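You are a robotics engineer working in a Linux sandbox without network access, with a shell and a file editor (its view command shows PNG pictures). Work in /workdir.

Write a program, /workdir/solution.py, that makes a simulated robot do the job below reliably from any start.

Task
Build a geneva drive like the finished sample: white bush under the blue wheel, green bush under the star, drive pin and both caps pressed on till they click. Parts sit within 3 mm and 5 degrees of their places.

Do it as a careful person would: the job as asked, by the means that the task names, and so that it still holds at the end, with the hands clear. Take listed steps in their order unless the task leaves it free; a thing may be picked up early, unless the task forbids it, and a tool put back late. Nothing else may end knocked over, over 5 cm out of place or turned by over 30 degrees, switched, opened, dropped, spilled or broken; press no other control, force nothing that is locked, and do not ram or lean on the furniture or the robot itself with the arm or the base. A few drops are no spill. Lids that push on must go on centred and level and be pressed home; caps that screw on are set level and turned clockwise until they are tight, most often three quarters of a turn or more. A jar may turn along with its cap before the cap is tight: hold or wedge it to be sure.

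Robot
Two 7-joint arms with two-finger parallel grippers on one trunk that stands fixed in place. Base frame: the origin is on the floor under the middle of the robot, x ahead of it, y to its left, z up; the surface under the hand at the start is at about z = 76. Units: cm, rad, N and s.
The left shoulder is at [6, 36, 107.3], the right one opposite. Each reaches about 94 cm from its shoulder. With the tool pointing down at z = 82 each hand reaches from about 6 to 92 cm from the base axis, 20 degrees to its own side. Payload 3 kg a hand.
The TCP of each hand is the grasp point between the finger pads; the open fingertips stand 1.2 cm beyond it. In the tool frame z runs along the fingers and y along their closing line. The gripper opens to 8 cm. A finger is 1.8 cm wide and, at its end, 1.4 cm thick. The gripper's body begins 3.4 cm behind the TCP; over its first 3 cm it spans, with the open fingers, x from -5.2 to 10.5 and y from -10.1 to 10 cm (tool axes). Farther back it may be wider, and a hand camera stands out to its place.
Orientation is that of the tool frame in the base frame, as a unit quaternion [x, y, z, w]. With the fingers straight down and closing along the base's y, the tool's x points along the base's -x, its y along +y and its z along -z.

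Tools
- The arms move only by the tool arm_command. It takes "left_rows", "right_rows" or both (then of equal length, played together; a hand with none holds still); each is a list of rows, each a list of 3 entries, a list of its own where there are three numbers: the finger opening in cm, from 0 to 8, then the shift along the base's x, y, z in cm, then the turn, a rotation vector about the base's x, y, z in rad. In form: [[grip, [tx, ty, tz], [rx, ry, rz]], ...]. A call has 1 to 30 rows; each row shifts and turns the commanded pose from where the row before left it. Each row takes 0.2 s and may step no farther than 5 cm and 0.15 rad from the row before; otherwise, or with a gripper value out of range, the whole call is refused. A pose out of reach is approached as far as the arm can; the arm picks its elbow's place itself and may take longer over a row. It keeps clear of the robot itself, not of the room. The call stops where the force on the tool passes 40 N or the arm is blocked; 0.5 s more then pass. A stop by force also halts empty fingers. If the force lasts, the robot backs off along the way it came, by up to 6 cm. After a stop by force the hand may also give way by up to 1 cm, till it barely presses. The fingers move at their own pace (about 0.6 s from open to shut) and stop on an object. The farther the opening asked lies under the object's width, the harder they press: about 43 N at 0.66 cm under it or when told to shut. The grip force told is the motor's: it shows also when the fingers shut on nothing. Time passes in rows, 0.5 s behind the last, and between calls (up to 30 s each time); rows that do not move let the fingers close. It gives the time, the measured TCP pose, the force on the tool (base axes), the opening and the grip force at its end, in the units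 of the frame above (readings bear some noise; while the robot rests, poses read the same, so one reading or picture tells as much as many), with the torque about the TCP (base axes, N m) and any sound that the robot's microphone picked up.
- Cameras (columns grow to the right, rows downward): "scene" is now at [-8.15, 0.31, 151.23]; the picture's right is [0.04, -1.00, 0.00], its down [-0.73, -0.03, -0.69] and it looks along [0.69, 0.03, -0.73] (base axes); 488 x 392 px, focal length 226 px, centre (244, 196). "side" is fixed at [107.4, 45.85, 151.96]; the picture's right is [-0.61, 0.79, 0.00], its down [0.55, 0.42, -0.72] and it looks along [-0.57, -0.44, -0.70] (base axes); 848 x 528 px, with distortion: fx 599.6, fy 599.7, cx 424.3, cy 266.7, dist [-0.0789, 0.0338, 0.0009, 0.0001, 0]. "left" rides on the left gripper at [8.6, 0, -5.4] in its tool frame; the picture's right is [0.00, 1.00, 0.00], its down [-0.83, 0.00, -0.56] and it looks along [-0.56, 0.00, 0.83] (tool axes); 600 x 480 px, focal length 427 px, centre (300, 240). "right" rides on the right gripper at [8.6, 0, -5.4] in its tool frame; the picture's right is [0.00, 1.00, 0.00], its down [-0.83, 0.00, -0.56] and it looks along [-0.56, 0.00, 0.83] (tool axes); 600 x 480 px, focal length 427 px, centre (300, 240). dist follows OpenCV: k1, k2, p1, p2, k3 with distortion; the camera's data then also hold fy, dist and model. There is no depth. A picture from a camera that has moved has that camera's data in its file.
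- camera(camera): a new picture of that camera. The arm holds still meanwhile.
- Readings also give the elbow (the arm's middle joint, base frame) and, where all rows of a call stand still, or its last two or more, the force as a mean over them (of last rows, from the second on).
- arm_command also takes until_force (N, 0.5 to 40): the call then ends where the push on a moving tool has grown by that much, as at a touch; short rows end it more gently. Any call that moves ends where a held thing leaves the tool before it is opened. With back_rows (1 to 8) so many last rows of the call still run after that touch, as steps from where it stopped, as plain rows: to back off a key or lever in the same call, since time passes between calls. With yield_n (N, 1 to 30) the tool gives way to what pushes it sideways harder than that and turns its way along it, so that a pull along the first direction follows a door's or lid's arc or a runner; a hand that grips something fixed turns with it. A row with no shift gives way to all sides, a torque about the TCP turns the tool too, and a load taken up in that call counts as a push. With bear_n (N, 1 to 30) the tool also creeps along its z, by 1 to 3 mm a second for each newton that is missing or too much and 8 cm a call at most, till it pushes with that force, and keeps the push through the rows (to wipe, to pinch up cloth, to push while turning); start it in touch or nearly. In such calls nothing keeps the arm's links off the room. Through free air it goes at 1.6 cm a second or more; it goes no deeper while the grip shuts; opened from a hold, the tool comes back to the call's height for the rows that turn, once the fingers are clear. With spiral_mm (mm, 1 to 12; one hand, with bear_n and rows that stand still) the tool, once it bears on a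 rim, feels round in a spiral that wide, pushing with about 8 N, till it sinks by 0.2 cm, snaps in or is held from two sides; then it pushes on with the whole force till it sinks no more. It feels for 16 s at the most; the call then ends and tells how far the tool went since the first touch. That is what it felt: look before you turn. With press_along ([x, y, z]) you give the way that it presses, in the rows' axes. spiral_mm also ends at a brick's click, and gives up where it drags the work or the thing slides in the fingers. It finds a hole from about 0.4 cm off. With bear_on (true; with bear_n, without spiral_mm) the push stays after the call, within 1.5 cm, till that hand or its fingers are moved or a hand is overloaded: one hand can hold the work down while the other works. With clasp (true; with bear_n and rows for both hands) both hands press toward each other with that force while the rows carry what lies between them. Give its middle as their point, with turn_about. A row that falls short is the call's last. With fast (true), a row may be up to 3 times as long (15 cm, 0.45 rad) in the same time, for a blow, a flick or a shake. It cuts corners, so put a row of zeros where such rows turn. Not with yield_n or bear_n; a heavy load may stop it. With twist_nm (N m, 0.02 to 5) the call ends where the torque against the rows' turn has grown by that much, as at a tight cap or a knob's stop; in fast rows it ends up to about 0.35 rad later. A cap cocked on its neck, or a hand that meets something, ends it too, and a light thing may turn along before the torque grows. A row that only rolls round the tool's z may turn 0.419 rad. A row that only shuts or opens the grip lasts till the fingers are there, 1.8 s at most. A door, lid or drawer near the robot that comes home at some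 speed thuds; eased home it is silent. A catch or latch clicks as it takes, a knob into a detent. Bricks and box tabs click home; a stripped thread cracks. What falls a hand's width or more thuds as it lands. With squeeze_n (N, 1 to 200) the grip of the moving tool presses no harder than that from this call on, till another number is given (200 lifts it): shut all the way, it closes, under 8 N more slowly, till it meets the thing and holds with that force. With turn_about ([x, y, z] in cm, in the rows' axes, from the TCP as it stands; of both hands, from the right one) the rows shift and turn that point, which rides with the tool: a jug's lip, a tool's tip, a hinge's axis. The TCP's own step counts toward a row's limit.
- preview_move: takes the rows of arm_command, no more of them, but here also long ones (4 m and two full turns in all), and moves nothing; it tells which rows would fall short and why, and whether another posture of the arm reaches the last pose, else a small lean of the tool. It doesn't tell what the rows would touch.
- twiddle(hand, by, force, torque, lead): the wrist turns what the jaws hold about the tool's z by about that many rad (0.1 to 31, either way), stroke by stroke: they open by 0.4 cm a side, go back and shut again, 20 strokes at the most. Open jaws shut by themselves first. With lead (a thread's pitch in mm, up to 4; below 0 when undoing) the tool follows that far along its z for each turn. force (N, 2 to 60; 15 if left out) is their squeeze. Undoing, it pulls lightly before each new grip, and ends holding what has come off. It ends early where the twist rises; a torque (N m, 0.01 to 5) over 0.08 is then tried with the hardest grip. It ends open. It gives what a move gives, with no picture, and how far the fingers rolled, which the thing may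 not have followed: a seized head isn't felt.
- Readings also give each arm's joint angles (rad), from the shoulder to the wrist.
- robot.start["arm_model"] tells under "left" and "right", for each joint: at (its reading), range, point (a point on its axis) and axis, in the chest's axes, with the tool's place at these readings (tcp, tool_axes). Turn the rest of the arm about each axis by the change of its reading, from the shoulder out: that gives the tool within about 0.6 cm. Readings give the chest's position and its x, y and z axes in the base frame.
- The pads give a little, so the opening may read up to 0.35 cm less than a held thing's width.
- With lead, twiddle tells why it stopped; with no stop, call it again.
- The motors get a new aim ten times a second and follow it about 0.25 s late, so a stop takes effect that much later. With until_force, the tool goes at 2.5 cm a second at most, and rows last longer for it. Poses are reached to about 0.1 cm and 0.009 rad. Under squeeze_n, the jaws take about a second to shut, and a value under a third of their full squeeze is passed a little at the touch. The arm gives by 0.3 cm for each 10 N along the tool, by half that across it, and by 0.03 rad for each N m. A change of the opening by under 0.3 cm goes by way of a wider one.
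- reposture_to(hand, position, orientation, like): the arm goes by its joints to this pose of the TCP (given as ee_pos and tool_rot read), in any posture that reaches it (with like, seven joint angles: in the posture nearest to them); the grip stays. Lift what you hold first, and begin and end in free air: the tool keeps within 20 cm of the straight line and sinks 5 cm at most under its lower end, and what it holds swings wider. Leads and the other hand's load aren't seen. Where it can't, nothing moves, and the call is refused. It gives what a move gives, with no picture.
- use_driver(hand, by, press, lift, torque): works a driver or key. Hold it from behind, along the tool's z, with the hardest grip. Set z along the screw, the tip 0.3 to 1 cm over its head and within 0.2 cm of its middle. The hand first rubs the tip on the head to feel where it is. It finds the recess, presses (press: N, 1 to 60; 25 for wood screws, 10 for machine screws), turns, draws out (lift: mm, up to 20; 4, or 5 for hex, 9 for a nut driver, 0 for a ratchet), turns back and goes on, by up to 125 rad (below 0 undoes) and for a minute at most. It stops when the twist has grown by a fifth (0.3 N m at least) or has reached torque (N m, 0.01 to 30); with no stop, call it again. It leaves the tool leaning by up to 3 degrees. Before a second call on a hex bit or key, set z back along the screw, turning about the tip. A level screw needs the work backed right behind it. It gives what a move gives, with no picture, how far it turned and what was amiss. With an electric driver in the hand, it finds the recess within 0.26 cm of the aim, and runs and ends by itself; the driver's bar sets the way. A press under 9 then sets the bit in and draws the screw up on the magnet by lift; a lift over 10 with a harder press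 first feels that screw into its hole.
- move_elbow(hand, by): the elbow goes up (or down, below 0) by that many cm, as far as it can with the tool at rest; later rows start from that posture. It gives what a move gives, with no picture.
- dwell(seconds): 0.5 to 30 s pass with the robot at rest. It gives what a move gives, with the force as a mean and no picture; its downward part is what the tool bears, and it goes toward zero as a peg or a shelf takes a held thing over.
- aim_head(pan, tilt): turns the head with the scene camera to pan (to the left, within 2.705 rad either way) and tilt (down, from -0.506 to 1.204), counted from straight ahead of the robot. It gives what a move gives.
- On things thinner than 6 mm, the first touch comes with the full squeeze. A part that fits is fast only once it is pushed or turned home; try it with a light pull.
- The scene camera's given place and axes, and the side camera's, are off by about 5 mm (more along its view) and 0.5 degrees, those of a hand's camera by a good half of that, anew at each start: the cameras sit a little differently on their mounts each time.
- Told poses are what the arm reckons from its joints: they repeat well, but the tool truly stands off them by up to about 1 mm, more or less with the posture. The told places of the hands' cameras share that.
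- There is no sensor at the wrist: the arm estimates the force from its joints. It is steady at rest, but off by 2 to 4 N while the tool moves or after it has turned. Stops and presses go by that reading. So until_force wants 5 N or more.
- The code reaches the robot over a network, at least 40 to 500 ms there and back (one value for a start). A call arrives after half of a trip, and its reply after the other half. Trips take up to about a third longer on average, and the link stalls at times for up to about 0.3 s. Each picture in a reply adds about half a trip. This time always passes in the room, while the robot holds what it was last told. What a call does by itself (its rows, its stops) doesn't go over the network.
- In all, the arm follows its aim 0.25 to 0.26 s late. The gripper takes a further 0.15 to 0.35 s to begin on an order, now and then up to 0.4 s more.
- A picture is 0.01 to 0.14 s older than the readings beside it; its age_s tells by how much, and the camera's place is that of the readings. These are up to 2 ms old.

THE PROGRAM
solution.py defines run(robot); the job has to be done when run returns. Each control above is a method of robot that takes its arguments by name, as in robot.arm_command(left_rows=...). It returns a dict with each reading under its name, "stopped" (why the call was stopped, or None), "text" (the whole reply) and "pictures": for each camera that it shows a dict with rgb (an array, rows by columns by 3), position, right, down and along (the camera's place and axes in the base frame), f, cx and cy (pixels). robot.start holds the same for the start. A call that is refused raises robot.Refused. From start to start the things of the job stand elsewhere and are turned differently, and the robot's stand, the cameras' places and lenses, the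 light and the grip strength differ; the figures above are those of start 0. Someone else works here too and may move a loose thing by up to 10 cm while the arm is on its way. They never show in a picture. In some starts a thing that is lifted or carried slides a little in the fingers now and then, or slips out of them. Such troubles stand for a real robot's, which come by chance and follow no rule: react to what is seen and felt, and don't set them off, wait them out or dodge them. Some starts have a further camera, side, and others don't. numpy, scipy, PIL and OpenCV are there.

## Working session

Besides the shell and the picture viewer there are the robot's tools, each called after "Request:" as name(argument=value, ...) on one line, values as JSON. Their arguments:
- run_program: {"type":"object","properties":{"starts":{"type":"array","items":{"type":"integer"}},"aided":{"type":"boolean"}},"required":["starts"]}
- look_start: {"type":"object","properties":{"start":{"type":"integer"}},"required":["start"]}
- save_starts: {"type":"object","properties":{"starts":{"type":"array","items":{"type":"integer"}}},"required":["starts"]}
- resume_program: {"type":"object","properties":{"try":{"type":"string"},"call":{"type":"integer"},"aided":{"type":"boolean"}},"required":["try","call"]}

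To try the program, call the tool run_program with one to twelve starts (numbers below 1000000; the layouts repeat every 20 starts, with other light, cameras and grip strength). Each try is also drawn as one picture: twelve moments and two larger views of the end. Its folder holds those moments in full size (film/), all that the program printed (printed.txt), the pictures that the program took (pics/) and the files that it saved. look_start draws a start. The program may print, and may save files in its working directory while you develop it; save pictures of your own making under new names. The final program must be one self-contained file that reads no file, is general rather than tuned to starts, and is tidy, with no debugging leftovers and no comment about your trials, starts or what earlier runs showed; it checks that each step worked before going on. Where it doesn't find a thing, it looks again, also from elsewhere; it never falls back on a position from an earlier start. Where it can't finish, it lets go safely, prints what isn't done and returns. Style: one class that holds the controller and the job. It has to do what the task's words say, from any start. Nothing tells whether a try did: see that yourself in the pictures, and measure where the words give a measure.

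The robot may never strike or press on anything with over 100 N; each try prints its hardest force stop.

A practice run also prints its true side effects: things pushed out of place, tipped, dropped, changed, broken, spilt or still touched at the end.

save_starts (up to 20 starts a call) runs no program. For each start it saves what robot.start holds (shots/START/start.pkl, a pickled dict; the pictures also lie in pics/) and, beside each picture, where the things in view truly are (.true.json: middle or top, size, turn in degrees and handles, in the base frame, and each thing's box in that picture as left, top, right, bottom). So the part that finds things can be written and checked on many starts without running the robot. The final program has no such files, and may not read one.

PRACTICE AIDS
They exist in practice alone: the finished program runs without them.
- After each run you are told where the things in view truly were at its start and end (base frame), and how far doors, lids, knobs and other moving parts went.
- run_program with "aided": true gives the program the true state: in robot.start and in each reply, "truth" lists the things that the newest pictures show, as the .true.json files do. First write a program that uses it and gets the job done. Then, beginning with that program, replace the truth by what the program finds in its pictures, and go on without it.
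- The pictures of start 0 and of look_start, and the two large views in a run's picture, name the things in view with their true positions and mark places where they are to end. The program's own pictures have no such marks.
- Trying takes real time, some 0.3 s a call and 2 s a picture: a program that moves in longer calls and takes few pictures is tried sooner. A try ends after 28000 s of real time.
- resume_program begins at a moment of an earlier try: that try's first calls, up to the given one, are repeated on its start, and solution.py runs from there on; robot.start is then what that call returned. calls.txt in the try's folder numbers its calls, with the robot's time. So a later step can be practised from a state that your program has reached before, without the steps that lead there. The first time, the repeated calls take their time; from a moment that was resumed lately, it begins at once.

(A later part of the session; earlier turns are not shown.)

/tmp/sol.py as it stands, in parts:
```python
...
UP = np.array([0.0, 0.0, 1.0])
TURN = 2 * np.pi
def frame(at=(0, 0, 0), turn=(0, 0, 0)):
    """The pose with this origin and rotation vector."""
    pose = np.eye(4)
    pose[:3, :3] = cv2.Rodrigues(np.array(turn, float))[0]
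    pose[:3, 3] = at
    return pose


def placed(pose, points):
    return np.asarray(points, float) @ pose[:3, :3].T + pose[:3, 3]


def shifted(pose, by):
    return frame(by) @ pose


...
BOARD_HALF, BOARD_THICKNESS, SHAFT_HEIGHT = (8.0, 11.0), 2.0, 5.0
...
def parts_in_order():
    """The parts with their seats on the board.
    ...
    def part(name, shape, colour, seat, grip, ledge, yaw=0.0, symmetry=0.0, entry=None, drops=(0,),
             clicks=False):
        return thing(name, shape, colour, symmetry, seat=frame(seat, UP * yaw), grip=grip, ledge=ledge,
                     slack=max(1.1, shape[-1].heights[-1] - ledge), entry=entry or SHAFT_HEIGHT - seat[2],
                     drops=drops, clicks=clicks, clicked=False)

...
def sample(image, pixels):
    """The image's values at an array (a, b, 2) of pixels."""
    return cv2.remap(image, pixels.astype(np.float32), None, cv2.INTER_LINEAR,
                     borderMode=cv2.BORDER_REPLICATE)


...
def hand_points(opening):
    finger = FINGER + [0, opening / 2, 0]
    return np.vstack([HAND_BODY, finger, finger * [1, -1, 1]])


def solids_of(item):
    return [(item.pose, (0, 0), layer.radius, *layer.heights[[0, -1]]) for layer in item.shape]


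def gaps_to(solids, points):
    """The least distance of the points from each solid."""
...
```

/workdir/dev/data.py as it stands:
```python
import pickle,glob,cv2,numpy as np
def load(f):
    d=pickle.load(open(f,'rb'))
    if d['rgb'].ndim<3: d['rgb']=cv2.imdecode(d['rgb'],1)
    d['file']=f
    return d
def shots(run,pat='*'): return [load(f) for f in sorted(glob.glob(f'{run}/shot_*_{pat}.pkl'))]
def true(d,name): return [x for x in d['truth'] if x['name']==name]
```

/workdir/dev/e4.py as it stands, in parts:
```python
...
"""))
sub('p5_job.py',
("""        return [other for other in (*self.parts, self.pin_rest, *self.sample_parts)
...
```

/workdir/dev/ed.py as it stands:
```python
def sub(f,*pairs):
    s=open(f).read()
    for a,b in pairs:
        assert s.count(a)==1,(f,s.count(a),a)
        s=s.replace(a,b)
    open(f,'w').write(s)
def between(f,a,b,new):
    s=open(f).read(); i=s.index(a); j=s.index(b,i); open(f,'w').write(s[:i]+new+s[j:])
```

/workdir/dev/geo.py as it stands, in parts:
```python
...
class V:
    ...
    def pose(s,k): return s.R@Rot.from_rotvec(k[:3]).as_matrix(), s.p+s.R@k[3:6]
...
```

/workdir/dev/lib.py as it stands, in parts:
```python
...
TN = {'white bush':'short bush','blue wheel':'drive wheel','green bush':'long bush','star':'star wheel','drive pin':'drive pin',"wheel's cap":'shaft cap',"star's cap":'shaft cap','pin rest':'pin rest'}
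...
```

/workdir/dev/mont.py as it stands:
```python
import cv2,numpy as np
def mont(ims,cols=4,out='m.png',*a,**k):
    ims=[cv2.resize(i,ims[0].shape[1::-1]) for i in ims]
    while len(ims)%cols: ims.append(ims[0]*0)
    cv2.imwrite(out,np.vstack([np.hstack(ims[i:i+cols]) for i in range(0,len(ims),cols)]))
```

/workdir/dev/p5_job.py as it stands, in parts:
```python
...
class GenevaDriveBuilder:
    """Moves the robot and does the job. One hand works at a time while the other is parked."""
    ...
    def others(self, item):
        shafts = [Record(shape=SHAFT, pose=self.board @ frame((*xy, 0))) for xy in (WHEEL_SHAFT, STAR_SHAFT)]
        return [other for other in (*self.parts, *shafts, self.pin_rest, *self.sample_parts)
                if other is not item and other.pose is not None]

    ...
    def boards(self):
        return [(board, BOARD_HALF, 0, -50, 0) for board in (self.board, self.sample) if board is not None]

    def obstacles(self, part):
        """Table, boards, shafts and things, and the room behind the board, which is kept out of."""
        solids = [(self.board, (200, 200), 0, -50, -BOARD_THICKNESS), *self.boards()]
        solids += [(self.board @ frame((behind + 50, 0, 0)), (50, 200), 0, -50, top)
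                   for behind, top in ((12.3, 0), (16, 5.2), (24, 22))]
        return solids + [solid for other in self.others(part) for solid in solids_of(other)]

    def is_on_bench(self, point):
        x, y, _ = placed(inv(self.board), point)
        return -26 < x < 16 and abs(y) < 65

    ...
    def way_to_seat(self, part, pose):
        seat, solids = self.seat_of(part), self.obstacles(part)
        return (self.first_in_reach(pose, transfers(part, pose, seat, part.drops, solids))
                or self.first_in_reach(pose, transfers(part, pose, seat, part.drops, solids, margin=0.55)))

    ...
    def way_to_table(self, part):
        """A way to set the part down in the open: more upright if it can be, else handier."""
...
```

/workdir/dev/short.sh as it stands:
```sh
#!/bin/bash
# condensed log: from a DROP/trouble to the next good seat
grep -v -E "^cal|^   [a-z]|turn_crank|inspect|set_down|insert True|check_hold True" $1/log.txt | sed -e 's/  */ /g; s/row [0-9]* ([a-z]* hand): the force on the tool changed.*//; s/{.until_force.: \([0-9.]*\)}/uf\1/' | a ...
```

Request:
run_program(starts=[1028,1061,1004,1012,1070,1056,1034,1025,1065,1005])

```text
start 1028: the program ran to its end; ended at 411 s after 221 calls; force stops 0; side effects: none; picture: runs/037_start1028/film.png
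truly, at the start (base frame, cm): short bush middle [46.4, 33.2, 76.5], turned 74.0 degrees; long bush middle [56.2, 37.2, 77.0], turned 29.0 degrees; drive wheel middle [38.3, -10.0, 77.5], turned 145.0 degrees; star wheel middle [56.9, -10.1, 77.0], turned -112.0 degrees; drive pin middle [59.6, 26.9, 78.2], turned 120.0 degrees; shaft cap middle [41.1, 1.3, 76.7], turned 136.0 degrees; shaft cap middle [48.4, 27.2, 76.7], turned -127.0 degrees; geneva drive board middle [55.0, 12.0, 79.5], turned -90.0 degrees; finished geneva sample middle [55.5, 52.0, 79.8], turned -90.0 degrees; pin rest middle [61.0, 32.0, 76.7], turned -90.0 degrees; model carrier middle [77.1, 15.2, 80.5], turned -91.0 degrees; brake lever middle [76.0, 43.6, 90.0], turned to 0.0 degrees (shut 0.0, open -35.0)
truly, at the end (base frame, cm): short bush middle [55.8, 16.4, 78.6], turned 55.0 degrees; long bush middle [55.8, 9.4, 79.1], turned -92.0 degrees; drive wheel middle [55.9, 16.4, 80.5], turned 90.0 degrees; star wheel middle [55.8, 9.4, 81.0], turned -90.0 degrees; drive pin middle [55.8, 19.9, 81.4], turned 110.0 degrees; shaft cap middle [55.8, 9.4, 82.9], turned 127.0 degrees; shaft cap middle [55.9, 16.4, 82.9], turned -157.0 degrees; finished geneva sample middle [55.5, 52.0, 79.8], turned -90.0 degrees; pin rest middle [61.0, 32.0, 76.7], turned -90.0 degrees; brake lever middle [76.0, 43.6, 90.0], turned to 0.0 degrees (shut 0.0, open -35.0); geneva drive board middle [55.0, 11.9, 79.5], turned -90.0 degrees
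truly, parts that move: brake lever turns from 0 (shut) to -35 (open) degrees: 0 at the start, 0 to 0 on the way, 0 at the end; hand wheel turns from 0 (shut) to 360 (open) degrees: -0 at the start, -0 to -0 on the way, -0 at the end

start 1061: the program ran to its end; ended at 427 s after 208 calls; force stops 0; side effects: none; picture: runs/037_start1061/film.png
truly, at the start (base frame, cm): short bush middle [48.3, 30.8, 76.5], turned -175.0 degrees; long bush middle [45.9, 10.7, 77.0], turned 31.0 degrees; drive wheel middle [45.1, -16.3, 77.5], turned 174.0 degrees; star wheel middle [70.2, -20.9, 77.0], turned 87.0 degrees; drive pin middle [49.3, 25.6, 78.2], turned -64.0 degrees; shaft cap middle [54.0, 21.8, 76.7], turned 1.0 degrees; shaft cap middle [45.7, 2.4, 76.7], turned -114.0 degrees; finished geneva sample middle [60.5, 42.0, 79.8], turned -90.0 degrees; geneva drive board middle [60.0, 2.0, 79.5], turned -90.0 degrees; model carrier middle [82.1, 5.2, 80.5], turned -91.0 degrees; pin rest middle [66.0, 22.0, 76.7], turned -90.0 degrees
truly, at the end (base frame, cm): short bush middle [60.9, 6.5, 78.6], turned 76.0 degrees; long bush middle [60.8, -0.5, 79.1], turned 31.0 degrees; drive wheel middle [60.8, 6.5, 80.5], turned 91.0 degrees; star wheel middle [60.8, -0.5, 81.0], turned 150.0 degrees; drive pin middle [60.8, 10.0, 81.4], turned -84.0 degrees; shaft cap middle [60.8, -0.5, 82.9], turned -19.0 degrees; shaft cap middle [60.8, 6.5, 82.9], turned -113.0 degrees; finished geneva sample middle [60.5, 42.0, 79.8], turned -90.0 degrees; brake lever middle [81.0, 33.6, 90.0], turned to 0.0 degrees (shut 0.0, open -35.0); pin rest middle [66.0, 22.0, 76.7], turned -90.0 degrees
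truly, parts that move: brake lever turns from 0 (shut) to -35 (open) degrees: 0 at the start, 0 to 0 on the way, 0 at the end

start 1004: the program ran to its end; ended at 383 s after 213 calls; force stops 0; side effects: none; picture: runs/037_start1004/film.png
truly, at the start (base frame, cm): short bush middle [60.8, 31.6, 76.5], turned -104.0 degrees; long bush middle [48.3, 20.9, 77.0], turned -169.0 degrees; drive wheel middle [46.7, -7.8, 77.5], turned -170.0 degrees; star wheel middle [62.6, -9.7, 77.0], turned -147.0 degrees; drive pin middle [48.8, 32.3, 78.2], turned 13.0 degrees; shaft cap middle [42.9, 6.6, 76.7], turned 121.0 degrees; shaft cap middle [47.0, 26.4, 76.7], turned -143.0 degrees; geneva drive board middle [60.0, 12.0, 79.5], turned -90.0 degrees; finished geneva sample middle [60.5, 52.0, 79.8], turned -90.0 degrees; model carrier middle [82.1, 15.2, 80.5], turned -91.0 degrees; pin rest middle [66.0, 32.0, 76.7], turned -90.0 degrees; brake lever middle [81.0, 43.6, 90.0], turned to 0.0 degrees (shut 0.0, open -35.0)
truly, at the end (base frame, cm): short bush middle [60.9, 16.5, 78.6], turned -114.0 degrees; long bush middle [60.8, 9.6, 79.1], turned -140.0 degrees; drive wheel middle [60.8, 16.6, 80.5], turned 90.0 degrees; star wheel middle [60.8, 9.6, 81.0], turned -150.0 degrees; drive pin middle [60.8, 20.0, 81.4], turned -27.0 degrees; shaft cap middle [60.8, 16.6, 82.9], turned 111.0 degrees; shaft cap middle [60.8, 9.6, 82.9], turned -162.0 degrees; finished geneva sample middle [60.5, 52.0, 79.8], turned -90.0 degrees; pin rest middle [66.0, 32.0, 76.7], turned -90.0 degrees; brake lever middle [81.0, 43.6, 90.0], turned to 0.0 degrees (shut 0.0, open -35.0)
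truly, parts that move: brake lever turns from 0 (shut) to -35 (open) degrees: 0 at the start, 0 to 0 on the way, 0 at the end

start 1012: the program ran to its end; ended at 404 s after 251 calls; force stops 0; side effects: none; picture: runs/037_start1012/film.png
truly, at the start (base frame, cm): short bush middle [51.0, 10.3, 76.5], turned -34.0 degrees; long bush middle [36.5, 14.7, 77.0], turned 51.0 degrees; drive wheel middle [44.0, -30.8, 77.5], turned -25.0 degrees; star wheel middle [60.4, -29.0, 77.0], turned -96.0 degrees; drive pin middle [38.4, 8.1, 78.2], turned 19.0 degrees; shaft cap middle [41.7, -3.6, 76.7], turned -66.0 degrees; shaft cap middle [45.4, 13.2, 76.7], turned -109.0 degrees; brake lever middle [76.0, 23.6, 90.0], turned to 0.0 degrees (shut 0.0, open -35.0); pin rest middle [61.0, 12.0, 76.7], turned -90.0 degrees; finished geneva sample middle [55.5, 32.0, 79.8], turned -90.0 degrees; geneva drive board middle [55.0, -8.0, 79.5], turned -90.0 degrees; model carrier middle [77.1, -4.8, 80.5], turned -91.0 degrees; printed link middle [90.5, 2.5, 78.5], turned -55.0 degrees; brake model middle [81.6, 43.2, 87.2], turned -90.0 degrees; hardboard base middle [87.5, -3.0, 76.9], turned -90.0 degrees; misprinted bracket middle [88.5, -6.1, 78.4], turned -90.0 degrees
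truly, at the end (base frame, cm): short bush middle [55.9, -3.5, 78.6], turned -44.0 degrees; long bush middle [55.8, -10.5, 79.1], turned 42.0 degrees; drive wheel middle [55.9, -3.5, 80.5], turned 90.0 degrees; star wheel middle [55.8, -10.5, 81.0], turned -91.0 degrees; drive pin middle [55.9, 0.0, 81.4], turned 8.0 degrees; shaft cap middle [55.9, -3.5, 82.9], turned -56.0 degrees; shaft cap middle [55.8, -10.5, 82.9], turned -129.0 degrees; finished geneva sample middle [55.5, 32.0, 79.8], turned -90.0 degrees; brake lever middle [76.0, 23.6, 90.0], turned to 0.0 degrees (shut 0.0, open -35.0)
truly, parts that move: brake lever turns from 0 (shut) to -35 (open) degrees: 0 at the start, 0 to 0 on the way, 0 at the end

start 1070: the program ran to its end; ended at 439 s after 245 calls; force stops 0; side effects: none; picture: runs/037_start1070/film.png
truly, at the start (base frame, cm): short bush middle [50.8, 22.0, 76.5], turned 164.0 degrees; long bush middle [49.2, 0.4, 77.0], turned -131.0 degrees; drive wheel middle [50.7, -12.2, 77.5], turned -70.0 degrees; star wheel middle [70.0, -13.4, 77.0], turned 112.0 degrees; drive pin middle [60.4, 23.0, 78.2], turned -16.0 degrees; shaft cap middle [65.4, 24.6, 76.7], turned 18.0 degrees; shaft cap middle [64.7, 30.8, 76.7], turned -3.0 degrees; geneva drive board middle [65.0, 7.0, 79.5], turned -90.0 degrees; finished geneva sample middle [65.5, 47.0, 79.8], turned -90.0 degrees; pin rest middle [71.0, 27.0, 76.7], turned -90.0 degrees; model carrier middle [87.1, 10.2, 80.5], turned -91.0 degrees; brake lever middle [86.0, 38.6, 90.0], turned to 0.0 degrees (shut 0.0, open -35.0)
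truly, at the end (base frame, cm): short bush middle [65.9, 11.5, 78.6], turned 162.0 degrees; long bush middle [65.8, 4.5, 79.1], turned -124.0 degrees; drive wheel middle [65.9, 11.4, 80.5], turned 90.0 degrees; star wheel middle [65.9, 4.5, 81.0], turned 149.0 degrees; drive pin middle [65.9, 14.9, 81.4], turned -36.0 degrees; shaft cap middle [65.9, 11.5, 82.9], turned -12.0 degrees; shaft cap middle [65.9, 4.5, 82.9], turned 27.0 degrees; finished geneva sample middle [65.5, 47.0, 79.8], turned -90.0 degrees; pin rest middle [71.0, 27.0, 76.7], turned -90.0 degrees
truly, parts that move: brake lever turns from 0 (shut) to -35 (open) degrees: 0 at the start, 0 to 0 on the way, 0 at the end; hand wheel turns from 0 (shut) to 360 (open) degrees: -0 at the start, -0 to -0 on the way, -0 at the end

start 1056: the program ran to its end; ended at 382 s after 213 calls; force stops 0; side effects: none; picture: runs/037_start1056/film.png
truly, at the start (base frame, cm): short bush middle [49.8, 3.3, 76.5], turned 168.0 degrees; long bush middle [49.7, -10.1, 77.0], turned 32.0 degrees; drive wheel middle [53.9, -24.7, 77.5], turned -69.0 degrees; star wheel middle [69.1, -25.5, 77.0], turned 105.0 degrees; drive pin middle [48.0, -4.5, 78.2], turned -84.0 degrees; shaft cap middle [72.6, 11.0, 76.7], turned -110.0 degrees; shaft cap middle [58.8, 14.8, 76.7], turned -127.0 degrees; brake lever middle [86.0, 28.6, 90.0], turned to 0.0 degrees (shut 0.0, open -35.0); pin rest middle [71.0, 17.0, 76.7], turned -90.0 degrees; finished geneva sample middle [65.5, 37.0, 79.8], turned -90.0 degrees; geneva drive board middle [65.0, -3.0, 79.5], turned -90.0 degrees; model carrier middle [87.1, 0.2, 80.5], turned -91.0 degrees; hand wheel middle [99.8, 39.5, 96.7], turned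 to -0.0 degrees (shut 0.0, open 360.0)
truly, at the end (base frame, cm): short bush middle [65.8, 1.5, 78.6], turned 178.0 degrees; long bush middle [65.8, -5.5, 79.1], turned 32.0 degrees; drive wheel middle [65.8, 1.5, 80.5], turned 88.0 degrees; star wheel middle [65.8, -5.5, 81.0], turned 150.0 degrees; drive pin middle [65.9, 4.9, 81.4], turned -84.0 degrees; shaft cap middle [65.8, 1.5, 82.9], turned -30.0 degrees; shaft cap middle [65.8, -5.5, 82.9], turned -147.0 degrees; finished geneva sample middle [65.5, 37.0, 79.8], turned -90.0 degrees
truly, parts that move: brake lever turns from 0 (shut) to -35 (open) degrees: 0 at the start, 0 to 0 on the way, 0 at the end; hand wheel turns from 0 (shut) to 360 (open) degrees: -0 at the start, -0 to -0 on the way, -0 at the end

start 1034: the program ran to its end; ended at 416 s after 211 calls; force stops 0; side effects: none; picture: runs/037_start1034/film.png
truly, at the start (base frame, cm): short bush middle [44.4, 14.5, 76.5], turned 11.0 degrees; long bush middle [60.1, 23.5, 77.0], turned -57.0 degrees; drive wheel middle [40.6, 0.7, 77.5], turned -13.0 degrees; star wheel middle [66.1, -18.5, 77.0], turned -95.0 degrees; drive pin middle [51.8, 23.5, 78.2], turned 142.0 degrees; shaft cap middle [52.5, 16.2, 76.7], turned -5.0 degrees; shaft cap middle [46.9, 21.6, 76.7], turned 53.0 degrees; finished geneva sample middle [60.5, 42.0, 79.8], turned -90.0 degrees; geneva drive board middle [60.0, 2.0, 79.5], turned -90.0 degrees; brake lever middle [81.0, 33.6, 90.0], turned to 0.0 degrees (shut 0.0, open -35.0); pin rest middle [66.0, 22.0, 76.7], turned -90.0 degrees; model carrier middle [82.1, 5.2, 80.5], turned -91.0 degrees; hand wheel middle [94.8, 44.4, 96.7], turned to -0.0 degrees (shut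 0.0, open 360.0); brake model middle [86.6, 53.2, 87.2], turned -90.0 degrees
truly, at the end (base frame, cm): short bush middle [60.9, 6.5, 78.6], turned -1.0 degrees; long bush middle [60.8, -0.5, 79.1], turned -77.0 degrees; drive wheel middle [60.9, 6.5, 80.5], turned 89.0 degrees; star wheel middle [60.9, -0.5, 81.0], turned -90.0 degrees; drive pin middle [60.9, 10.0, 81.4], turned 133.0 degrees; shaft cap middle [60.9, 6.5, 82.9], turned -34.0 degrees; shaft cap middle [60.8, -0.5, 82.9], turned 42.0 degrees; finished geneva sample middle [60.5, 42.0, 79.8], turned -90.0 degrees; brake lever middle [81.0, 33.6, 90.0], turned to 0.0 degrees (shut 0.0, open -35.0); pin rest middle [66.0, 22.0, 76.7], turned -90.0 degrees
truly, parts that move: brake lever turns from 0 (shut) to -35 (open) degrees: 0 at the start, 0 to 0 on the way, 0 at the end; hand wheel turns from 0 (shut) to 360 (open) degrees: -0 at the start, -0 to -0 on the way, -0 at the end

start 1025: the program ran to its end; ended at 389 s after 230 calls; force stops 0; side effects: none; picture: runs/037_start1025/film.png
truly, at the start (base frame, cm): short bush middle [60.2, 6.9, 76.5], turned 29.0 degrees; long bush middle [68.7, 13.3, 77.0], turned -106.0 degrees; drive wheel middle [53.9, -19.1, 77.5], turned -176.0 degrees; star wheel middle [73.9, -29.1, 77.0], turned 123.0 degrees; drive pin middle [52.2, 6.7, 78.2], turned -93.0 degrees; shaft cap middle [57.0, 19.3, 76.7], turned 60.0 degrees; shaft cap middle [56.1, 0.3, 76.7], turned 113.0 degrees; pin rest middle [76.0, 12.0, 76.7], turned -90.0 degrees; finished geneva sample middle [70.5, 32.0, 79.8], turned -90.0 degrees; brake lever middle [91.0, 23.6, 90.0], turned to 0.0 degrees (shut 0.0, open -35.0); geneva drive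 board middle [70.0, -8.0, 79.5], turned -90.0 degrees
truly, at the end (base frame, cm): short bush middle [70.8, -3.5, 78.6], turned 18.0 degrees; long bush middle [70.8, -10.5, 79.1], turned -78.0 degrees; drive wheel middle [70.8, -3.5, 80.5], turned 90.0 degrees; star wheel middle [70.8, -10.5, 81.0], turned 150.0 degrees; drive pin middle [70.8, 0.0, 81.4], turned -104.0 degrees; shaft cap middle [70.8, -10.5, 82.9], turned 29.0 degrees; shaft cap middle [70.8, -3.5, 82.9], turned 100.0 degrees; finished geneva sample middle [70.5, 32.0, 79.8], turned -90.0 degrees
truly, parts that move: brake lever turns from 0 (shut) to -35 (open) degrees: 0 at the start, 0 to 0 on the way, 0 at the end

start 1065: the program ran to its end; ended at 385 s after 214 calls; force stops 0; side effects: none; picture: runs/037_start1065/film.png
truly, at the start (base frame, cm): short bush middle [60.2, 6.9, 76.5], turned 29.0 degrees; long bush middle [68.7, 13.3, 77.0], turned -106.0 degrees; drive wheel middle [53.9, -19.1, 77.5], turned -176.0 degrees; star wheel middle [73.9, -29.1, 77.0], turned 123.0 degrees; drive pin middle [52.2, 6.7, 78.2], turned -93.0 degrees; shaft cap middle [57.0, 19.3, 76.7], turned 60.0 degrees; shaft cap middle [56.1, 0.3, 76.7], turned 113.0 degrees; finished geneva sample middle [70.5, 32.0, 79.8], turned -90.0 degrees; geneva drive board middle [70.0, -8.0, 79.5], turned -90.0 degrees; pin rest middle [76.0, 12.0, 76.7], turned -90.0 degrees
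truly, at the end (base frame, cm): short bush middle [70.9, -3.5, 78.6], turned 9.0 degrees; long bush middle [70.9, -10.5, 79.1], turned -77.0 degrees; drive wheel middle [70.9, -3.5, 80.5], turned 90.0 degrees; star wheel middle [70.9, -10.5, 81.0], turned 150.0 degrees; drive pin middle [70.9, 0.0, 81.4], turned -103.0 degrees; shaft cap middle [70.9, -10.5, 82.9], turned 29.0 degrees; shaft cap middle [70.9, -3.5, 82.9], turned 124.0 degrees; finished geneva sample middle [70.5, 32.0, 79.8], turned -90.0 degrees

start 1005: the program ran to its end; ended at 231 s after 132 calls; force stops 0; side effects: none; picture: runs/037_start1005/film.png
truly, at the start (base frame, cm): short bush middle [60.2, 6.9, 76.5], turned 29.0 degrees; long bush middle [68.7, 13.3, 77.0], turned -106.0 degrees; drive wheel middle [53.9, -19.0, 77.5], turned -176.0 degrees; star wheel middle [73.9, -29.1, 77.0], turned 123.0 degrees; drive pin middle [52.2, 6.7, 78.2], turned -93.0 degrees; shaft cap middle [57.0, 19.3, 76.7], turned 60.0 degrees; shaft cap middle [56.1, 0.3, 76.7], turned 113.0 degrees; finished geneva sample middle [70.5, 32.0, 79.8], turned -90.0 degrees; brake lever middle [91.0, 23.6, 90.0], turned to 0.0 degrees (shut 0.0, open -35.0); geneva drive board middle [70.0, -8.0, 79.5], turned -90.0 degrees; pin rest middle [76.0, 12.0, 76.7], turned -90.0 degrees; hand wheel middle [104.8, 34.5, 96.7], turned to -0.0 degrees (shut 0.0, open 360.0); model carrier middle [92.1, -4.8, 80.5], turned -91.0 degrees
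truly, at the end (base frame, cm): short bush middle [70.8, -3.5, 78.6], turned 19.0 degrees; long bush middle [70.8, -10.5, 79.1], turned -77.0 degrees; drive wheel middle [70.8, -3.5, 80.5], turned 90.0 degrees; star wheel middle [81.6, -32.3, 77.0], turned 123.0 degrees; drive pin middle [52.2, 6.7, 78.2], turned -93.0 degrees; shaft cap middle [57.0, 19.3, 76.7], turned 60.0 degrees; shaft cap middle [56.1, 0.3, 76.7], turned 113.0 degrees; finished geneva sample middle [70.5, 32.0, 79.8], turned -90.0 degrees
truly, parts that move: brake lever turns from 0 (shut) to -35 (open) degrees: 0 at the start, 0 to 0 on the way, 0 at the end; hand wheel turns from 0 (shut) to 360 (open) degrees: -0 at the start, -0 to -0 on the way, -0 at the end
Stopped: the star lies where no hand can take it. Not done: star, drive pin, wheel's cap, star's cap.
```

```bash
cd /workdir/dev && tail -32 /workdir/runs/037_start1005/log.txt | cut -c1-220; for s in 1012 1070 1025 1028; do echo == $s; bash short.sh /workdir/runs/037_start$s 170 | head -24; done
```

```text
cal [70.03 -7.99 78.07] t0 y-0.2 0.17 [ 8.01 -0.04 -4.78]
cal [69.92 -8.09 78.06] t0 y0.2 0.38 [ 8.45  0.12 -5.41]
 #53 t88 l survey  sample [70.51 31.76 78.13] t0 y0.2
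   white bush [60.24  6.85 76.07] t0 y0.0
   blue wheel [ 53.91 -19.09  76.07] t0 y-176.5
   green bush [68.75 13.15 76.07] t0 y0.0
   star [ 73.9  -29.18  76.07] t0 y32.5
   drive pin [52.2   6.53 76.07] t0 y0.0
   wheel's cap [56.19  0.26 76.07] t0 y0.0
   star's cap [57.02 19.21 76.07] t0 y0.0
   pin rest [76.41 11.22 76.07] t0 y-0.0 L [0.87, 0.75]
 #56 t98 r way_to_seat  white bush cpu7 r 6.5 leans 0.00 0.00 goal t0 drop 0.6 w2.2 L []
 #65 t115 r pick True [60.14  6.95 76.08] t0 y0.0 hold [-0.01  0.    0.77] w 2.12 f 21 L [0.06, 0.84]
 #68 t119 r check_hold True [70.85 -3.45 84.4 ] t0 y-10.6 hold [-0.01  0.    0.78] L [0.8, 0.79]
 #71 t126 r insert True off [-0.06  0.    0.6 ] L []
 #74 t129 r find_on_seat 0.05 [70.83 -3.48 78.13] t0 y-0.2 off [-0.01  0.01  0.01] L [0.92]
 #75 t129 r way_to_seat  blue wheel cpu10 r 0.5 leans 0.00 0.00 goal t0 drop 0 w1.6 L []
 #84 t144 r pick True [ 53.87 -19.07  76.05] t0 y-176.2 hold [0.   0.   0.84] w 1.55 f 21 L [0.05, 0.86]
 #87 t150 r check_hold True [70.92 -3.43 84.34] t0 y89.5 hold [0.   0.   0.86] L [0.85, 0.86]
 #90 t156 r insert True off [-0.02  0.04  0.01] L []
 #93 t160 r find_on_seat 0.05 [70.84 -3.48 79.1 ] t0 y90.1 off [-0.    0.01 -0.02] L [0.85]
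 #94 t160 r way_to_seat  green bush cpu15 r 1.6 leans 0.20 0.20 goal t0 drop 0.2 w2.2 L []
 #103 t176 r pick True [68.64 13.34 76.06] t0 y-0.1 hold [-0.02  0.01  0.87] w 2.10 f 21 L [0.28, 0.86]
 #106 t181 r check_hold True [ 70.71 -10.51  84.74] t0 y29.7 hold [-0.01  0.01  0.87] L [0.77, 0.76]
 #109 t188 r insert True off [-0.05 -0.03  0.09] L []
 #112 t192 r find_on_seat 0.04 [ 70.8  -10.49  78.09] t0 y-0.2 off [-0.02  0.   -0.03] L [0.88]
 #113 t192 r way_to_seat  star cpu17 r 0.0 leans 0.00 0.00 goal t0 drop 0 w2.2 L []
 #130 t222 r search  [ 81.62 -32.27  76.07] t0 y32.8 L [0.89, 0.89]
 #130 t222 r pick False [ 81.62 -32.27  76.07] t0 y32.8 L []
 #130 t222 r way_to_seat  star cpu21 NONE L []
 #130 t222 r way_to_table  star cpu21 NONE L []
cpu 20.962110041
== 1012
 #124 191.4 {} [59.13, -24.06, 87.0] F [1.0, 3.2, -1.2] w 0.0 row 7 (right hand): the held thing left the tool; the commanded 
 #139 t214 r search [ 60.08 -28.63 75.99] t0 y-7.1 L [0.89, 0.89]
 #152 t238 r measure_wheel [55.87 -3.46 79.1 ] t0 y93.5 L []
 #152 t238 r follow_board [55.01 -7.95 77.99] t0 y-0.3 L []
 #153 t238 r way_to_seat star cpu28 r 0.0 leans 0.00 0.00 goal t0 drop 0 w2.2 L []
 #162 t257 r pick True [ 60.03 -28.65 75.97] t0 y-7.0 hold [0.02 0. 0.7 ] w 2.11 f 39 L [0.09, 0.85]
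 #171 t269 r find_on_seat 0.02 [ 55.8 -10.46 80.02] t0 y-0.4 off [ 0. -0.01 -0.01] L [0.88]
== 1070
 #186 317.0 {} [65.56, 11.75, 86.49] F [0.6, -0.2, -1.4] w 0.0 thud row 13 (left hand): the held thing left the tool; the commanded 
 #200 t342 l search [65.3 20.86 76.02] t0 y-1.4 L [0.9, 0.89]
 #212 t367 l measure_wheel [65.88 11.53 79.06] t0 y90.4 L []
 #212 t367 l follow_board [65.06 7.02 78.02] t0 y-0.1 L []
 #213 t367 l way_to_seat star's cap cpu33 l 6.3 leans 0.20 0.20 goal t0 drop 0 w1.8 L []
 #222 t386 l pick True [65.24 20.98 76.02] t0 y-1.3 hold [ 0.04 -0. 0.92] w 1.70 f 43 L [0.11, 0.86]
 #228 396.9 uf16 [65.71, 4.62, 83.85] F [-3.2, 0.7, 1.3] w 1.7 snap 
 #231 t401 l find_on_seat 0.04 [65.85 4.51 82.07] t0 y-0.1 off [-0.01 -0.01 -0.01] L [0.81]
== 1025
 #175 t287 l search [58.57 9.87 75.93] t0 y-4.3 L [0.93, 0.93]
 #175 t287 l pick False [58.57 9.87 75.93] t0 y-4.3 L []
 #178 t296 r way_to_seat wheel's cap cpu27 r 4.8 leans 0.00 0.00 goal t0 drop 0 w1.8 L []
 #188 t312 r pick True [58.59 9.79 75.93] t0 y-4.3 hold [-0. -0.01 0.63] w 1.72 f 35 L [0.34, 0.92]
 #194 321.5 uf16 [70.74, -3.63, 83.46] F [-1.5, 1.2, -0.7] w 1.72 snap 
 #197 t325 r find_on_seat 0.03 [70.72 -3.62 81.96] t0 y-0.1 off [-0. -0. -0.04] L [0.94]
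== 1028
 #78 t138 l pick False [ 40.25 -16.88 76.01] t0 y-92.5 L [0.15, 0.78]
 #79 t138 l way_to_seat blue wheel cpu14 l 0.6 leans 0.00 0.00 goal t0 drop 0 w1.6 L []
 #83 t150 l pick False [ 40.31 -16.87 76.01] t0 y141.1 L [0.15, 0.87]
 #84 t150 l way_to_seat blue wheel cpu16 l 0.5 leans 0.00 0.00 goal t0 drop 0 w1.6 L []
 #93 t167 l pick True [ 40.28 -16.81 76. ] t0 y141.2 hold [0. 0. 0.87] w 1.51 f 44 L [0.17, 0.85]
 #103 t185 l find_on_seat 0.09 [55.86 16.45 78.98] t0 y89.5 off [ 0.01 -0. -0.09] L [0.76]
```

View /workdir/runs/037_start1005/film.png

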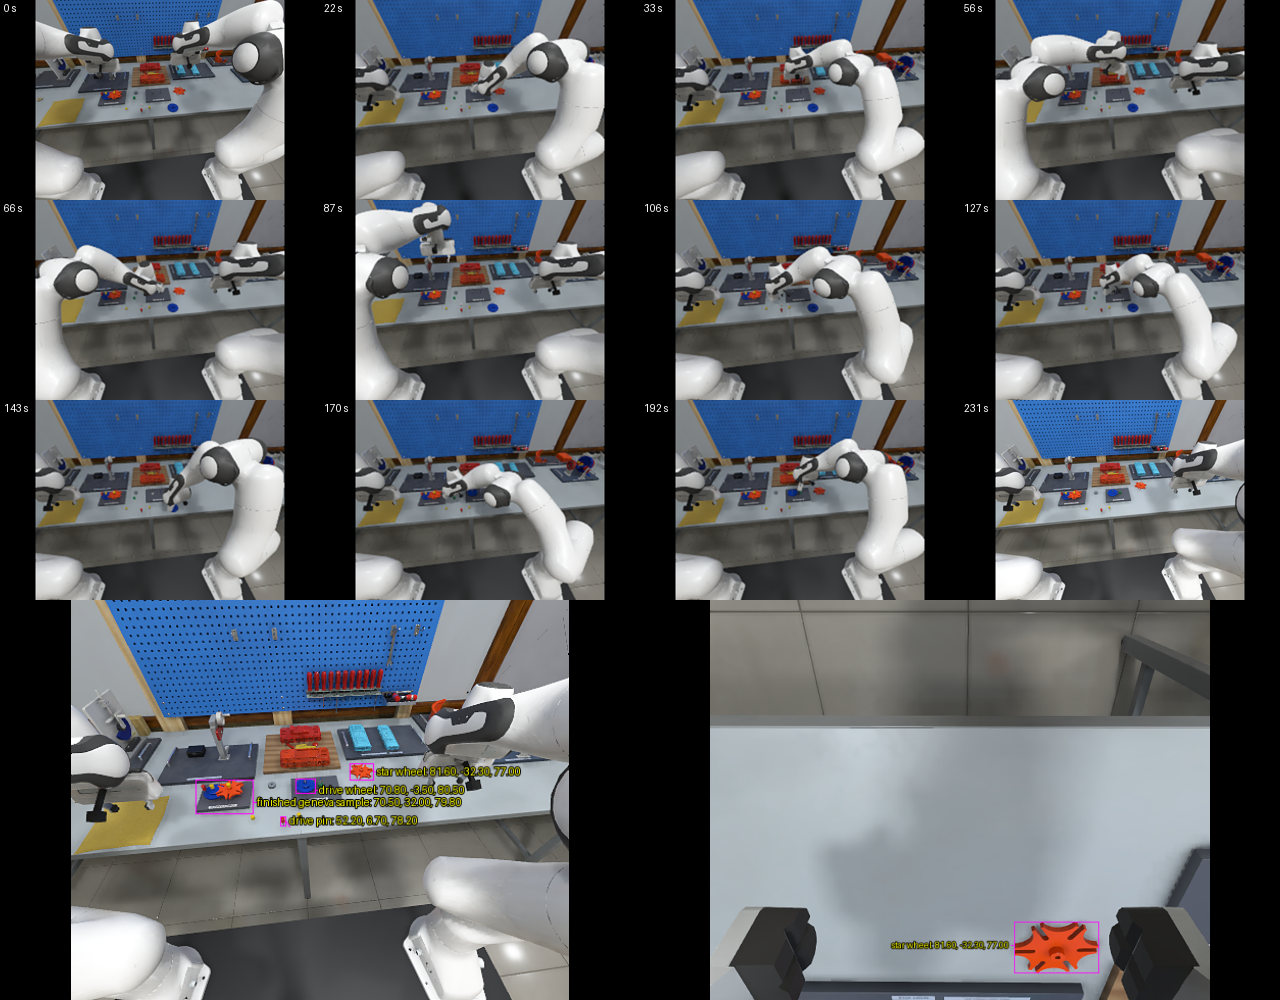

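```bash
cd /workdir/dev && python - <<'E'
import json,glob,collections,numpy as np
G=collections.defaultdict(set); P=collections.defaultdict(list)
for d in sorted(glob.glob('/workdir/shots/10[01][0-9]')):
    T={}
    for f in glob.glob(d+'/pics/*.true.json'):
        j=json.load(open(f)); j=j if isinstance(j,list) else j.get('things',j)
        for x in j: T[(x['name'],tuple(x['centre']))]=x
    b=[x for x in T.values() if x['name']=='geneva drive board'][0]['centre']
    for x in T.values():
        rel=np.round(np.array(x['centre'])-[b[0],b[1],76],1)
        if x['name'] in('short bush','long bush','drive wheel','star wheel','drive pin','shaft cap'): P[x['name']].append(rel)
        else: G[x['name']].add((tuple(np.round(rel).tolist()),tuple(x['size']),x['yaw']))
for k,v in G.items(): print(k,v)
for k,v in P.items(): print(k,np.min(v,0),np.max(v,0))
E
ls /workdir/runs/037_start1005/pics | tail -8
```

```text
147_right.json
147_right.png
150_right.json
150_right.png
153_right.json
153_right.png
157_right.json
157_right.pngTraceback (most recent call last):
  File "<stdin>", line 12, in <module>
KeyError: 'size'
```

```bash
cd /workdir/dev && python - <<'E'
import json,glob,collections,numpy as np
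G=collections.defaultdict(set); P=collections.defaultdict(list)
for d in sorted(glob.glob('/workdir/shots/10[01][0-9]')):
    T={}
    for f in glob.glob(d+'/pics/*.true.json'):
        j=json.load(open(f)); j=j if isinstance(j,list) else j.get('things',j)
        for x in j: T[(x['name'],tuple(x['centre']))]=x
    b=[x for x in T.values() if x['name']=='geneva drive board'][0]['centre']
    for x in T.values():
        rel=np.round(np.array(x['centre'])-[b[0],b[1],76],1)
        if x['name'] in('short bush','long bush','drive wheel','star wheel','drive pin','shaft cap'): P[x['name']].append(rel)
        else: G[x['name']].add((tuple(np.round(rel).tolist()),str([v for k,v in x.items() if k.startswith('size')]),x.get('yaw')))
for k,v in G.items(): print(k,len(v),list(v)[:2])
for k,v in P.items(): print(k,np.min(v,0),np.max(v,0))
import cv2
ims=[cv2.imread(f'/workdir/runs/037_start1005/pics/{n}_right.png') for n in (147,150,153,157)]
cv2.imwrite('m.png',cv2.resize(np.vstack([np.hstack(ims[:2]),np.hstack(ims[2:])]),None,fx=.75,fy=.75,interpolation=cv2.INTER_AREA))
E
```

```text
geneva drive board 1 [((0.0, 0.0, 4.0), '[[22.0, 16.0, 7.0]]', -90.0)]
finished geneva sample 1 [((0.0, 40.0, 4.0), '[[22.0, 16.0, 7.7]]', -90.0)]
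pin rest 1 [((6.0, 20.0, 1.0), '[[3.8, 3.8, 1.4]]', -90.0)]
brake lever 1 [((21.0, 32.0, 14.0), '[]', None)]
hand wheel 1 [((35.0, 42.0, 21.0), '[]', None)]
model carrier 1 [((22.0, 3.0, 4.0), '[[25.0, 11.5, 5.2]]', -91.0)]
brake model 1 [((27.0, 51.0, 11.0), '[[45.5, 29.2, 22.5]]', -90.0)]
printed link 1 [((36.0, 10.0, 2.0), '[[1.6, 6.4, 1.2]]', -55.0)]
hardboard base 1 [((32.0, 5.0, 1.0), '[[39.0, 35.0, 1.9]]', -90.0)]
misprinted bracket 1 [((34.0, 2.0, 2.0), '[[10.9, 4.8, 1.0]]', -90.0)]
short bush [-20.  -14.7   0.5] [ 0.8 28.8  0.5]
long bush [-19.1  -8.2   1. ] [ 1.2 28.3  1. ]
drive wheel [-19.4 -23.    1.5] [-10.3   3.1   1.5]
star wheel [ -3.8 -26.    1. ] [ 10.2 -18.4   1. ]
drive pin [-17.8  -6.6   2.2] [10.9 25.9  2.2]
shaft cap [-21.7 -10.7   0.7] [ 7.9 27.3  0.7]
```

View /workdir/dev/m.png

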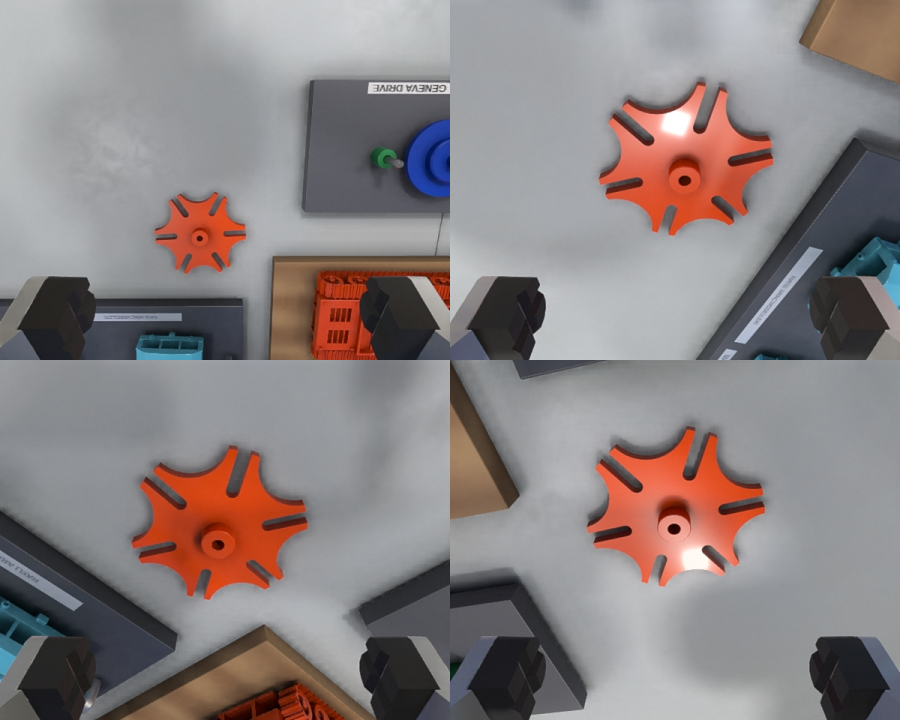

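```bash
cd /workdir/dev && python - <<'E'
import json,glob
for f in glob.glob('/workdir/shots/1012/pics/*.true.json')+glob.glob('/workdir/shots/1008/pics/*.true.json')+glob.glob('/workdir/shots/10[46]8/pics/*.true.json'):
    j=json.load(open(f)); j=j if isinstance(j,list) else j.get('things',j)
    for x in j:
        if x['name'] in('brake lever','model railcar') : print(f[15:],x)
E
python - <<'E'
import cv2
a=cv2.imread('/workdir/shots/1012/pics/000_side.png'); cv2.imwrite('/workdir/dev/m.png',a)
E
```

```text
1012/pics/000_side.true.json {'name': 'brake lever', 'centre': [76.0, 23.6, 90.0], 'handles': [[81.0, 35.2, 92.8]], 'moves': 'turns', 'axis': [0.0, -1.0, 0.0], 'pivot': [84.4, 35.0, 92.5], 'now': 0.0, 'shut_open': [0.0, -35.0], 'box': [805, 489, 857, 537]}
1012/pics/000_scene.true.json {'name': 'brake lever', 'centre': [76.0, 23.6, 90.0], 'handles': [[81.0, 35.2, 92.8]], 'moves': 'turns', 'axis': [0.0, -1.0, 0.0], 'pivot': [84.4, 35.0, 92.5], 'now': 0.0, 'shut_open': [0.0, -35.0]}
1012/pics/000_right.true.json {'name': 'brake lever', 'centre': [76.0, 23.6, 90.0], 'handles': [[81.0, 35.2, 92.8]], 'moves': 'turns', 'axis': [0.0, -1.0, 0.0], 'pivot': [84.4, 35.0, 92.5], 'now': 0.0, 'shut_open': [0.0, -35.0]}
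1012/pics/000_left.true.json {'name': 'brake lever', 'centre': [76.0, 23.6, 90.0], 'handles': [[81.0, 35.2, 92.8]], 'moves': 'turns', 'axis': [0.0, -1.0, 0.0], 'pivot': [84.4, 35.0, 92.5], 'now': 0.0, 'shut_open': [0.0, -35.0]}
1008/pics/000_side.true.json {'name': 'brake lever', 'centre': [76.0, 43.6, 90.0], 'handles': [[81.0, 55.2, 92.8]], 'moves': 'turns', 'axis': [0.0, -1.0, 0.0], 'pivot': [84.4, 55.0, 92.5], 'now': 0.0, 'shut_open': [0.0, -35.0], 'box': [807, 355, 859, 433]}
1008/pics/000_scene.true.json {'name': 'brake lever', 'centre': [76.0, 43.6, 90.0], 'handles': [[81.0, 55.2, 92.8]], 'moves': 'turns', 'axis': [0.0, -1.0, 0.0], 'pivot': [84.4, 55.0, 92.5], 'now': 0.0, 'shut_open': [0.0, -35.0], 'box': [172, 111, 183, 126]}
1008/pics/000_right.true.json {'name': 'brake lever', 'centre': [76.0, 43.6, 90.0], 'handles': [[81.0, 55.2, 92.8]], 'moves': 'turns', 'axis': [0.0, -1.0, 0.0], 'pivot': [84.4, 55.0, 92.5], 'now': 0.0, 'shut_open': [0.0, -35.0]}
1008/pics/000_left.true.json {'name': 'brake lever', 'centre': [76.0, 43.6, 90.0], 'handles': [[81.0, 55.2, 92.8]], 'moves': 'turns', 'axis': [0.0, -1.0, 0.0], 'pivot': [84.4, 55.0, 92.5], 'now': 0.0, 'shut_open': [0.0, -35.0]}
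1068/pics/000_side.true.json {'name': 'brake lever', 'centre': [76.0, 43.6, 90.0], 'handles': [[81.0, 55.2, 92.8]], 'moves': 'turns', 'axis': [0.0, -1.0, 0.0], 'pivot': [84.4, 55.0, 92.5], 'now': 0.0, 'shut_open': [0.0, -35.0], 'box': [831, 302, 858, 345]}
1068/pics/000_scene.true.json {'name': 'brake lever', 'centre': [76.0, 43.6, 90.0], 'handles': [[81.0, 55.2, 92.8]], 'moves': 'turns', 'axis': [0.0, -1.0, 0.0], 'pivot': [84.4, 55.0, 92.5], 'now': 0.0, 'shut_open': [0.0, -35.0], 'box': [140, 92, 154, 111]}
1068/pics/000_right.true.json {'name': 'brake lever', 'centre': [76.0, 43.6, 90.0], 'handles': [[81.0, 55.2, 92.8]], 'moves': 'turns', 'axis': [0.0, -1.0, 0.0], 'pivot': [84.4, 55.0, 92.5], 'now': 0.0, 'shut_open': [0.0, -35.0]}
1068/pics/000_left.true.json {'name': 'brake lever', 'centre': [76.0, 43.6, 90.0], 'handles': [[81.0, 55.2, 92.8]], 'moves': 'turns', 'axis': [0.0, -1.0, 0.0], 'pivot': [84.4, 55.0, 92.5], 'now': 0.0, 'shut_open': [0.0, -35.0]}
```

View /workdir/dev/m.png

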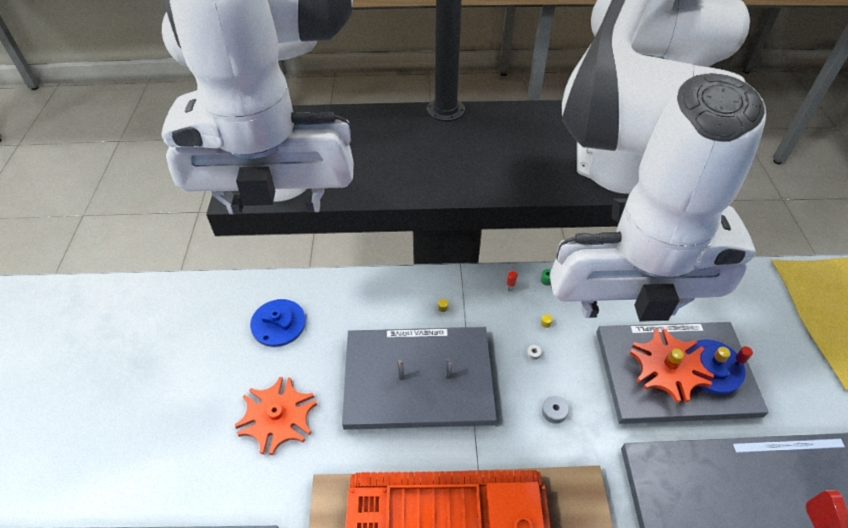

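```bash
cd /workdir/dev && export OMP_NUM_THREADS=1 OPENBLAS_NUM_THREADS=1 && python - <<'E'
from ed import sub
sub('p5_job.py',('''        """Table, boards, shafts and things, and the room behind the board, which is kept out of."""
        solids = [(self.board, (200, 200), 0, -50, -BOARD_THICKNESS), *self.boards()]
        solids += [(self.board @ frame((behind + 50, 0, 0)), (50, 200), 0, -50, top)
''','''        """Table, boards, shafts and things, and the room behind board and part, which is kept out of."""
        far_side = placed(inv(self.board) @ part.pose, part.hull)[:, 0].max() + 0.5
        solids = [(self.board, (200, 200), 0, -50, -BOARD_THICKNESS), *self.boards()]
        solids += [(self.board @ frame((max(behind, far_side) + 50, 0, 0)), (50, 200), 0, -50, top)
'''))
E
cat > t27.py <<'E'
# is there a way for parts moved by up to 10 cm?
from lib import *
import json,sys,collections,pickle
class R: start={}
rng=np.random.default_rng(1); N=collections.Counter(); bad=[]
def box(c,h,top): return (frame((*c,0)),h,0,-50,top)
for d in sorted(glob.glob('/workdir/shots/10[01][0-9]')):
    T={}
    for f in glob.glob(d+'/pics/*.true.json')+glob.glob(d[:-2]+str(int(d[-2:])+20)+'/pics/*.true.json')+glob.glob(d[:-2]+str(int(d[-2:])+40)+'/pics/*.true.json'):
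        j=json.load(open(f)); j=j if isinstance(j,list) else j.get('things',j)
        for x in j:
            if not any(k[0]==x['name'] and norm(np.subtract(k[1],x['centre']))<.6 for k in T): T[(x['name'],tuple(x['centre']))]=x
    by=collections.defaultdict(list)
    for x in T.values(): by[x['name']].append(x)
    b=GenevaDriveBuilder(R); b.board=frame((*by['geneva drive board'][0]['centre'][:2],78)); b.sample=shifted(b.board,(.5,40,0))
    b.sample_parts=parts_in_order()
    for p in b.sample_parts: p.pose=b.sample@p.seat
    b.pin_rest.pose=shifted(b.board,(6,20,-2)); b.first_in_reach=lambda pose,ways: ways[0] if ways else None
    real=[(b.board@q,*r) for q,*r in (box((32.5,5),(17.5,19.5),0),box((22.1,3.2),(5.8,12.5),5.1),box((26.6,51.2),(14.6,22.8),0),box((35,-37),(14.5,19),0),box((37,-37),(12,14),4.5))]
    for p in b.parts:
        x=by[TN[p.name]].pop(); p.pose=frame((*x['centre'][:2],76),UP*np.radians(x['yaw']+(30 if p is b.star else 0)))
    for p in b.parts:
        p0=p.pose; n=0
        for k in range(200):
            a=rng.uniform(0,TURN); p.pose=shifted(p0,rng.uniform(5,10)*np.array([np.cos(a),np.sin(a),0])); rel=(p.pose-b.board)[:2,3]
            sol=b.boards()+real+[s for o in b.others(p) for s in solids_of(o)]
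            gap=min(gaps_to(sol,placed(p.pose,p.hull)).min(),gaps_to(sol,placed(p.pose,[[0,0,.5]])).min()-p.radius)
            if gap<.5 or rel[0]-p.radius<-25: continue
            w=b.way_to_seat(p,p.pose); kind='seat'
            if w is None: w=b.way_to_table(p); kind='table' if w else 'NONE'
            g=gaps_to(real,placed(p.pose@w.grasp,hand_points(w.width+1.2))).min() if w else 9
            N[p.name[-4:],kind]+=1
            if kind=='NONE' or g<.2 or not b.is_on_bench(p.pose[:3,3]): print(d[-2:],p.name,kind,'at',p.pose[:2,3].round(1),'rel',rel.round(1),'gap %.1f real gap %.1f'%(gap,g),flush=True); bad.append((b.board,[q.pose for q in b.parts],b.parts.index(p)))
            n+=1
            if n>=int(sys.argv[1]): break
        p.pose=b.board@p.seat; p.fitted=True
print(sorted(N.items())); pickle.dump(bad,open('bad.pkl','wb'))
E
time timeout 570 python t27.py 4
```

```text
03 star's cap NONE at [70.7  6.6] rel [10.7  9.6] gap 1.8 real gap 9.0
real	9m30.007s
user	9m27.085s
sys	0m0.083s
```

```bash
cd /workdir/dev && export OMP_NUM_THREADS=1 OPENBLAS_NUM_THREADS=1 && python t27.py 4 > t27.out 2>&1; cat t27.out
```

```text
Still running in the background as job /tmp/bash_jobs.1000/88558548c9a2 (pid 10729).
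```

```bash
cd /workdir/dev && cat t27.out
```

```text
03 star's cap NONE at [70.7  6.6] rel [10.7  9.6] gap 1.8 real gap 9.0
14 green bush NONE at [67.5 29.1] rel [ 7.5 27.1] gap 0.8 real gap 9.0
17 drive pin NONE at [87.9  8. ] rel [12.9  6. ] gap 1.2 real gap 9.0
[((' cap', 'NONE'), 1), ((' cap', 'seat'), 159), ((' pin', 'NONE'), 1), ((' pin', 'seat'), 79), (('bush', 'NONE'), 1), (('bush', 'seat'), 159), (('heel', 'seat'), 80), (('star', 'seat'), 80)]
```

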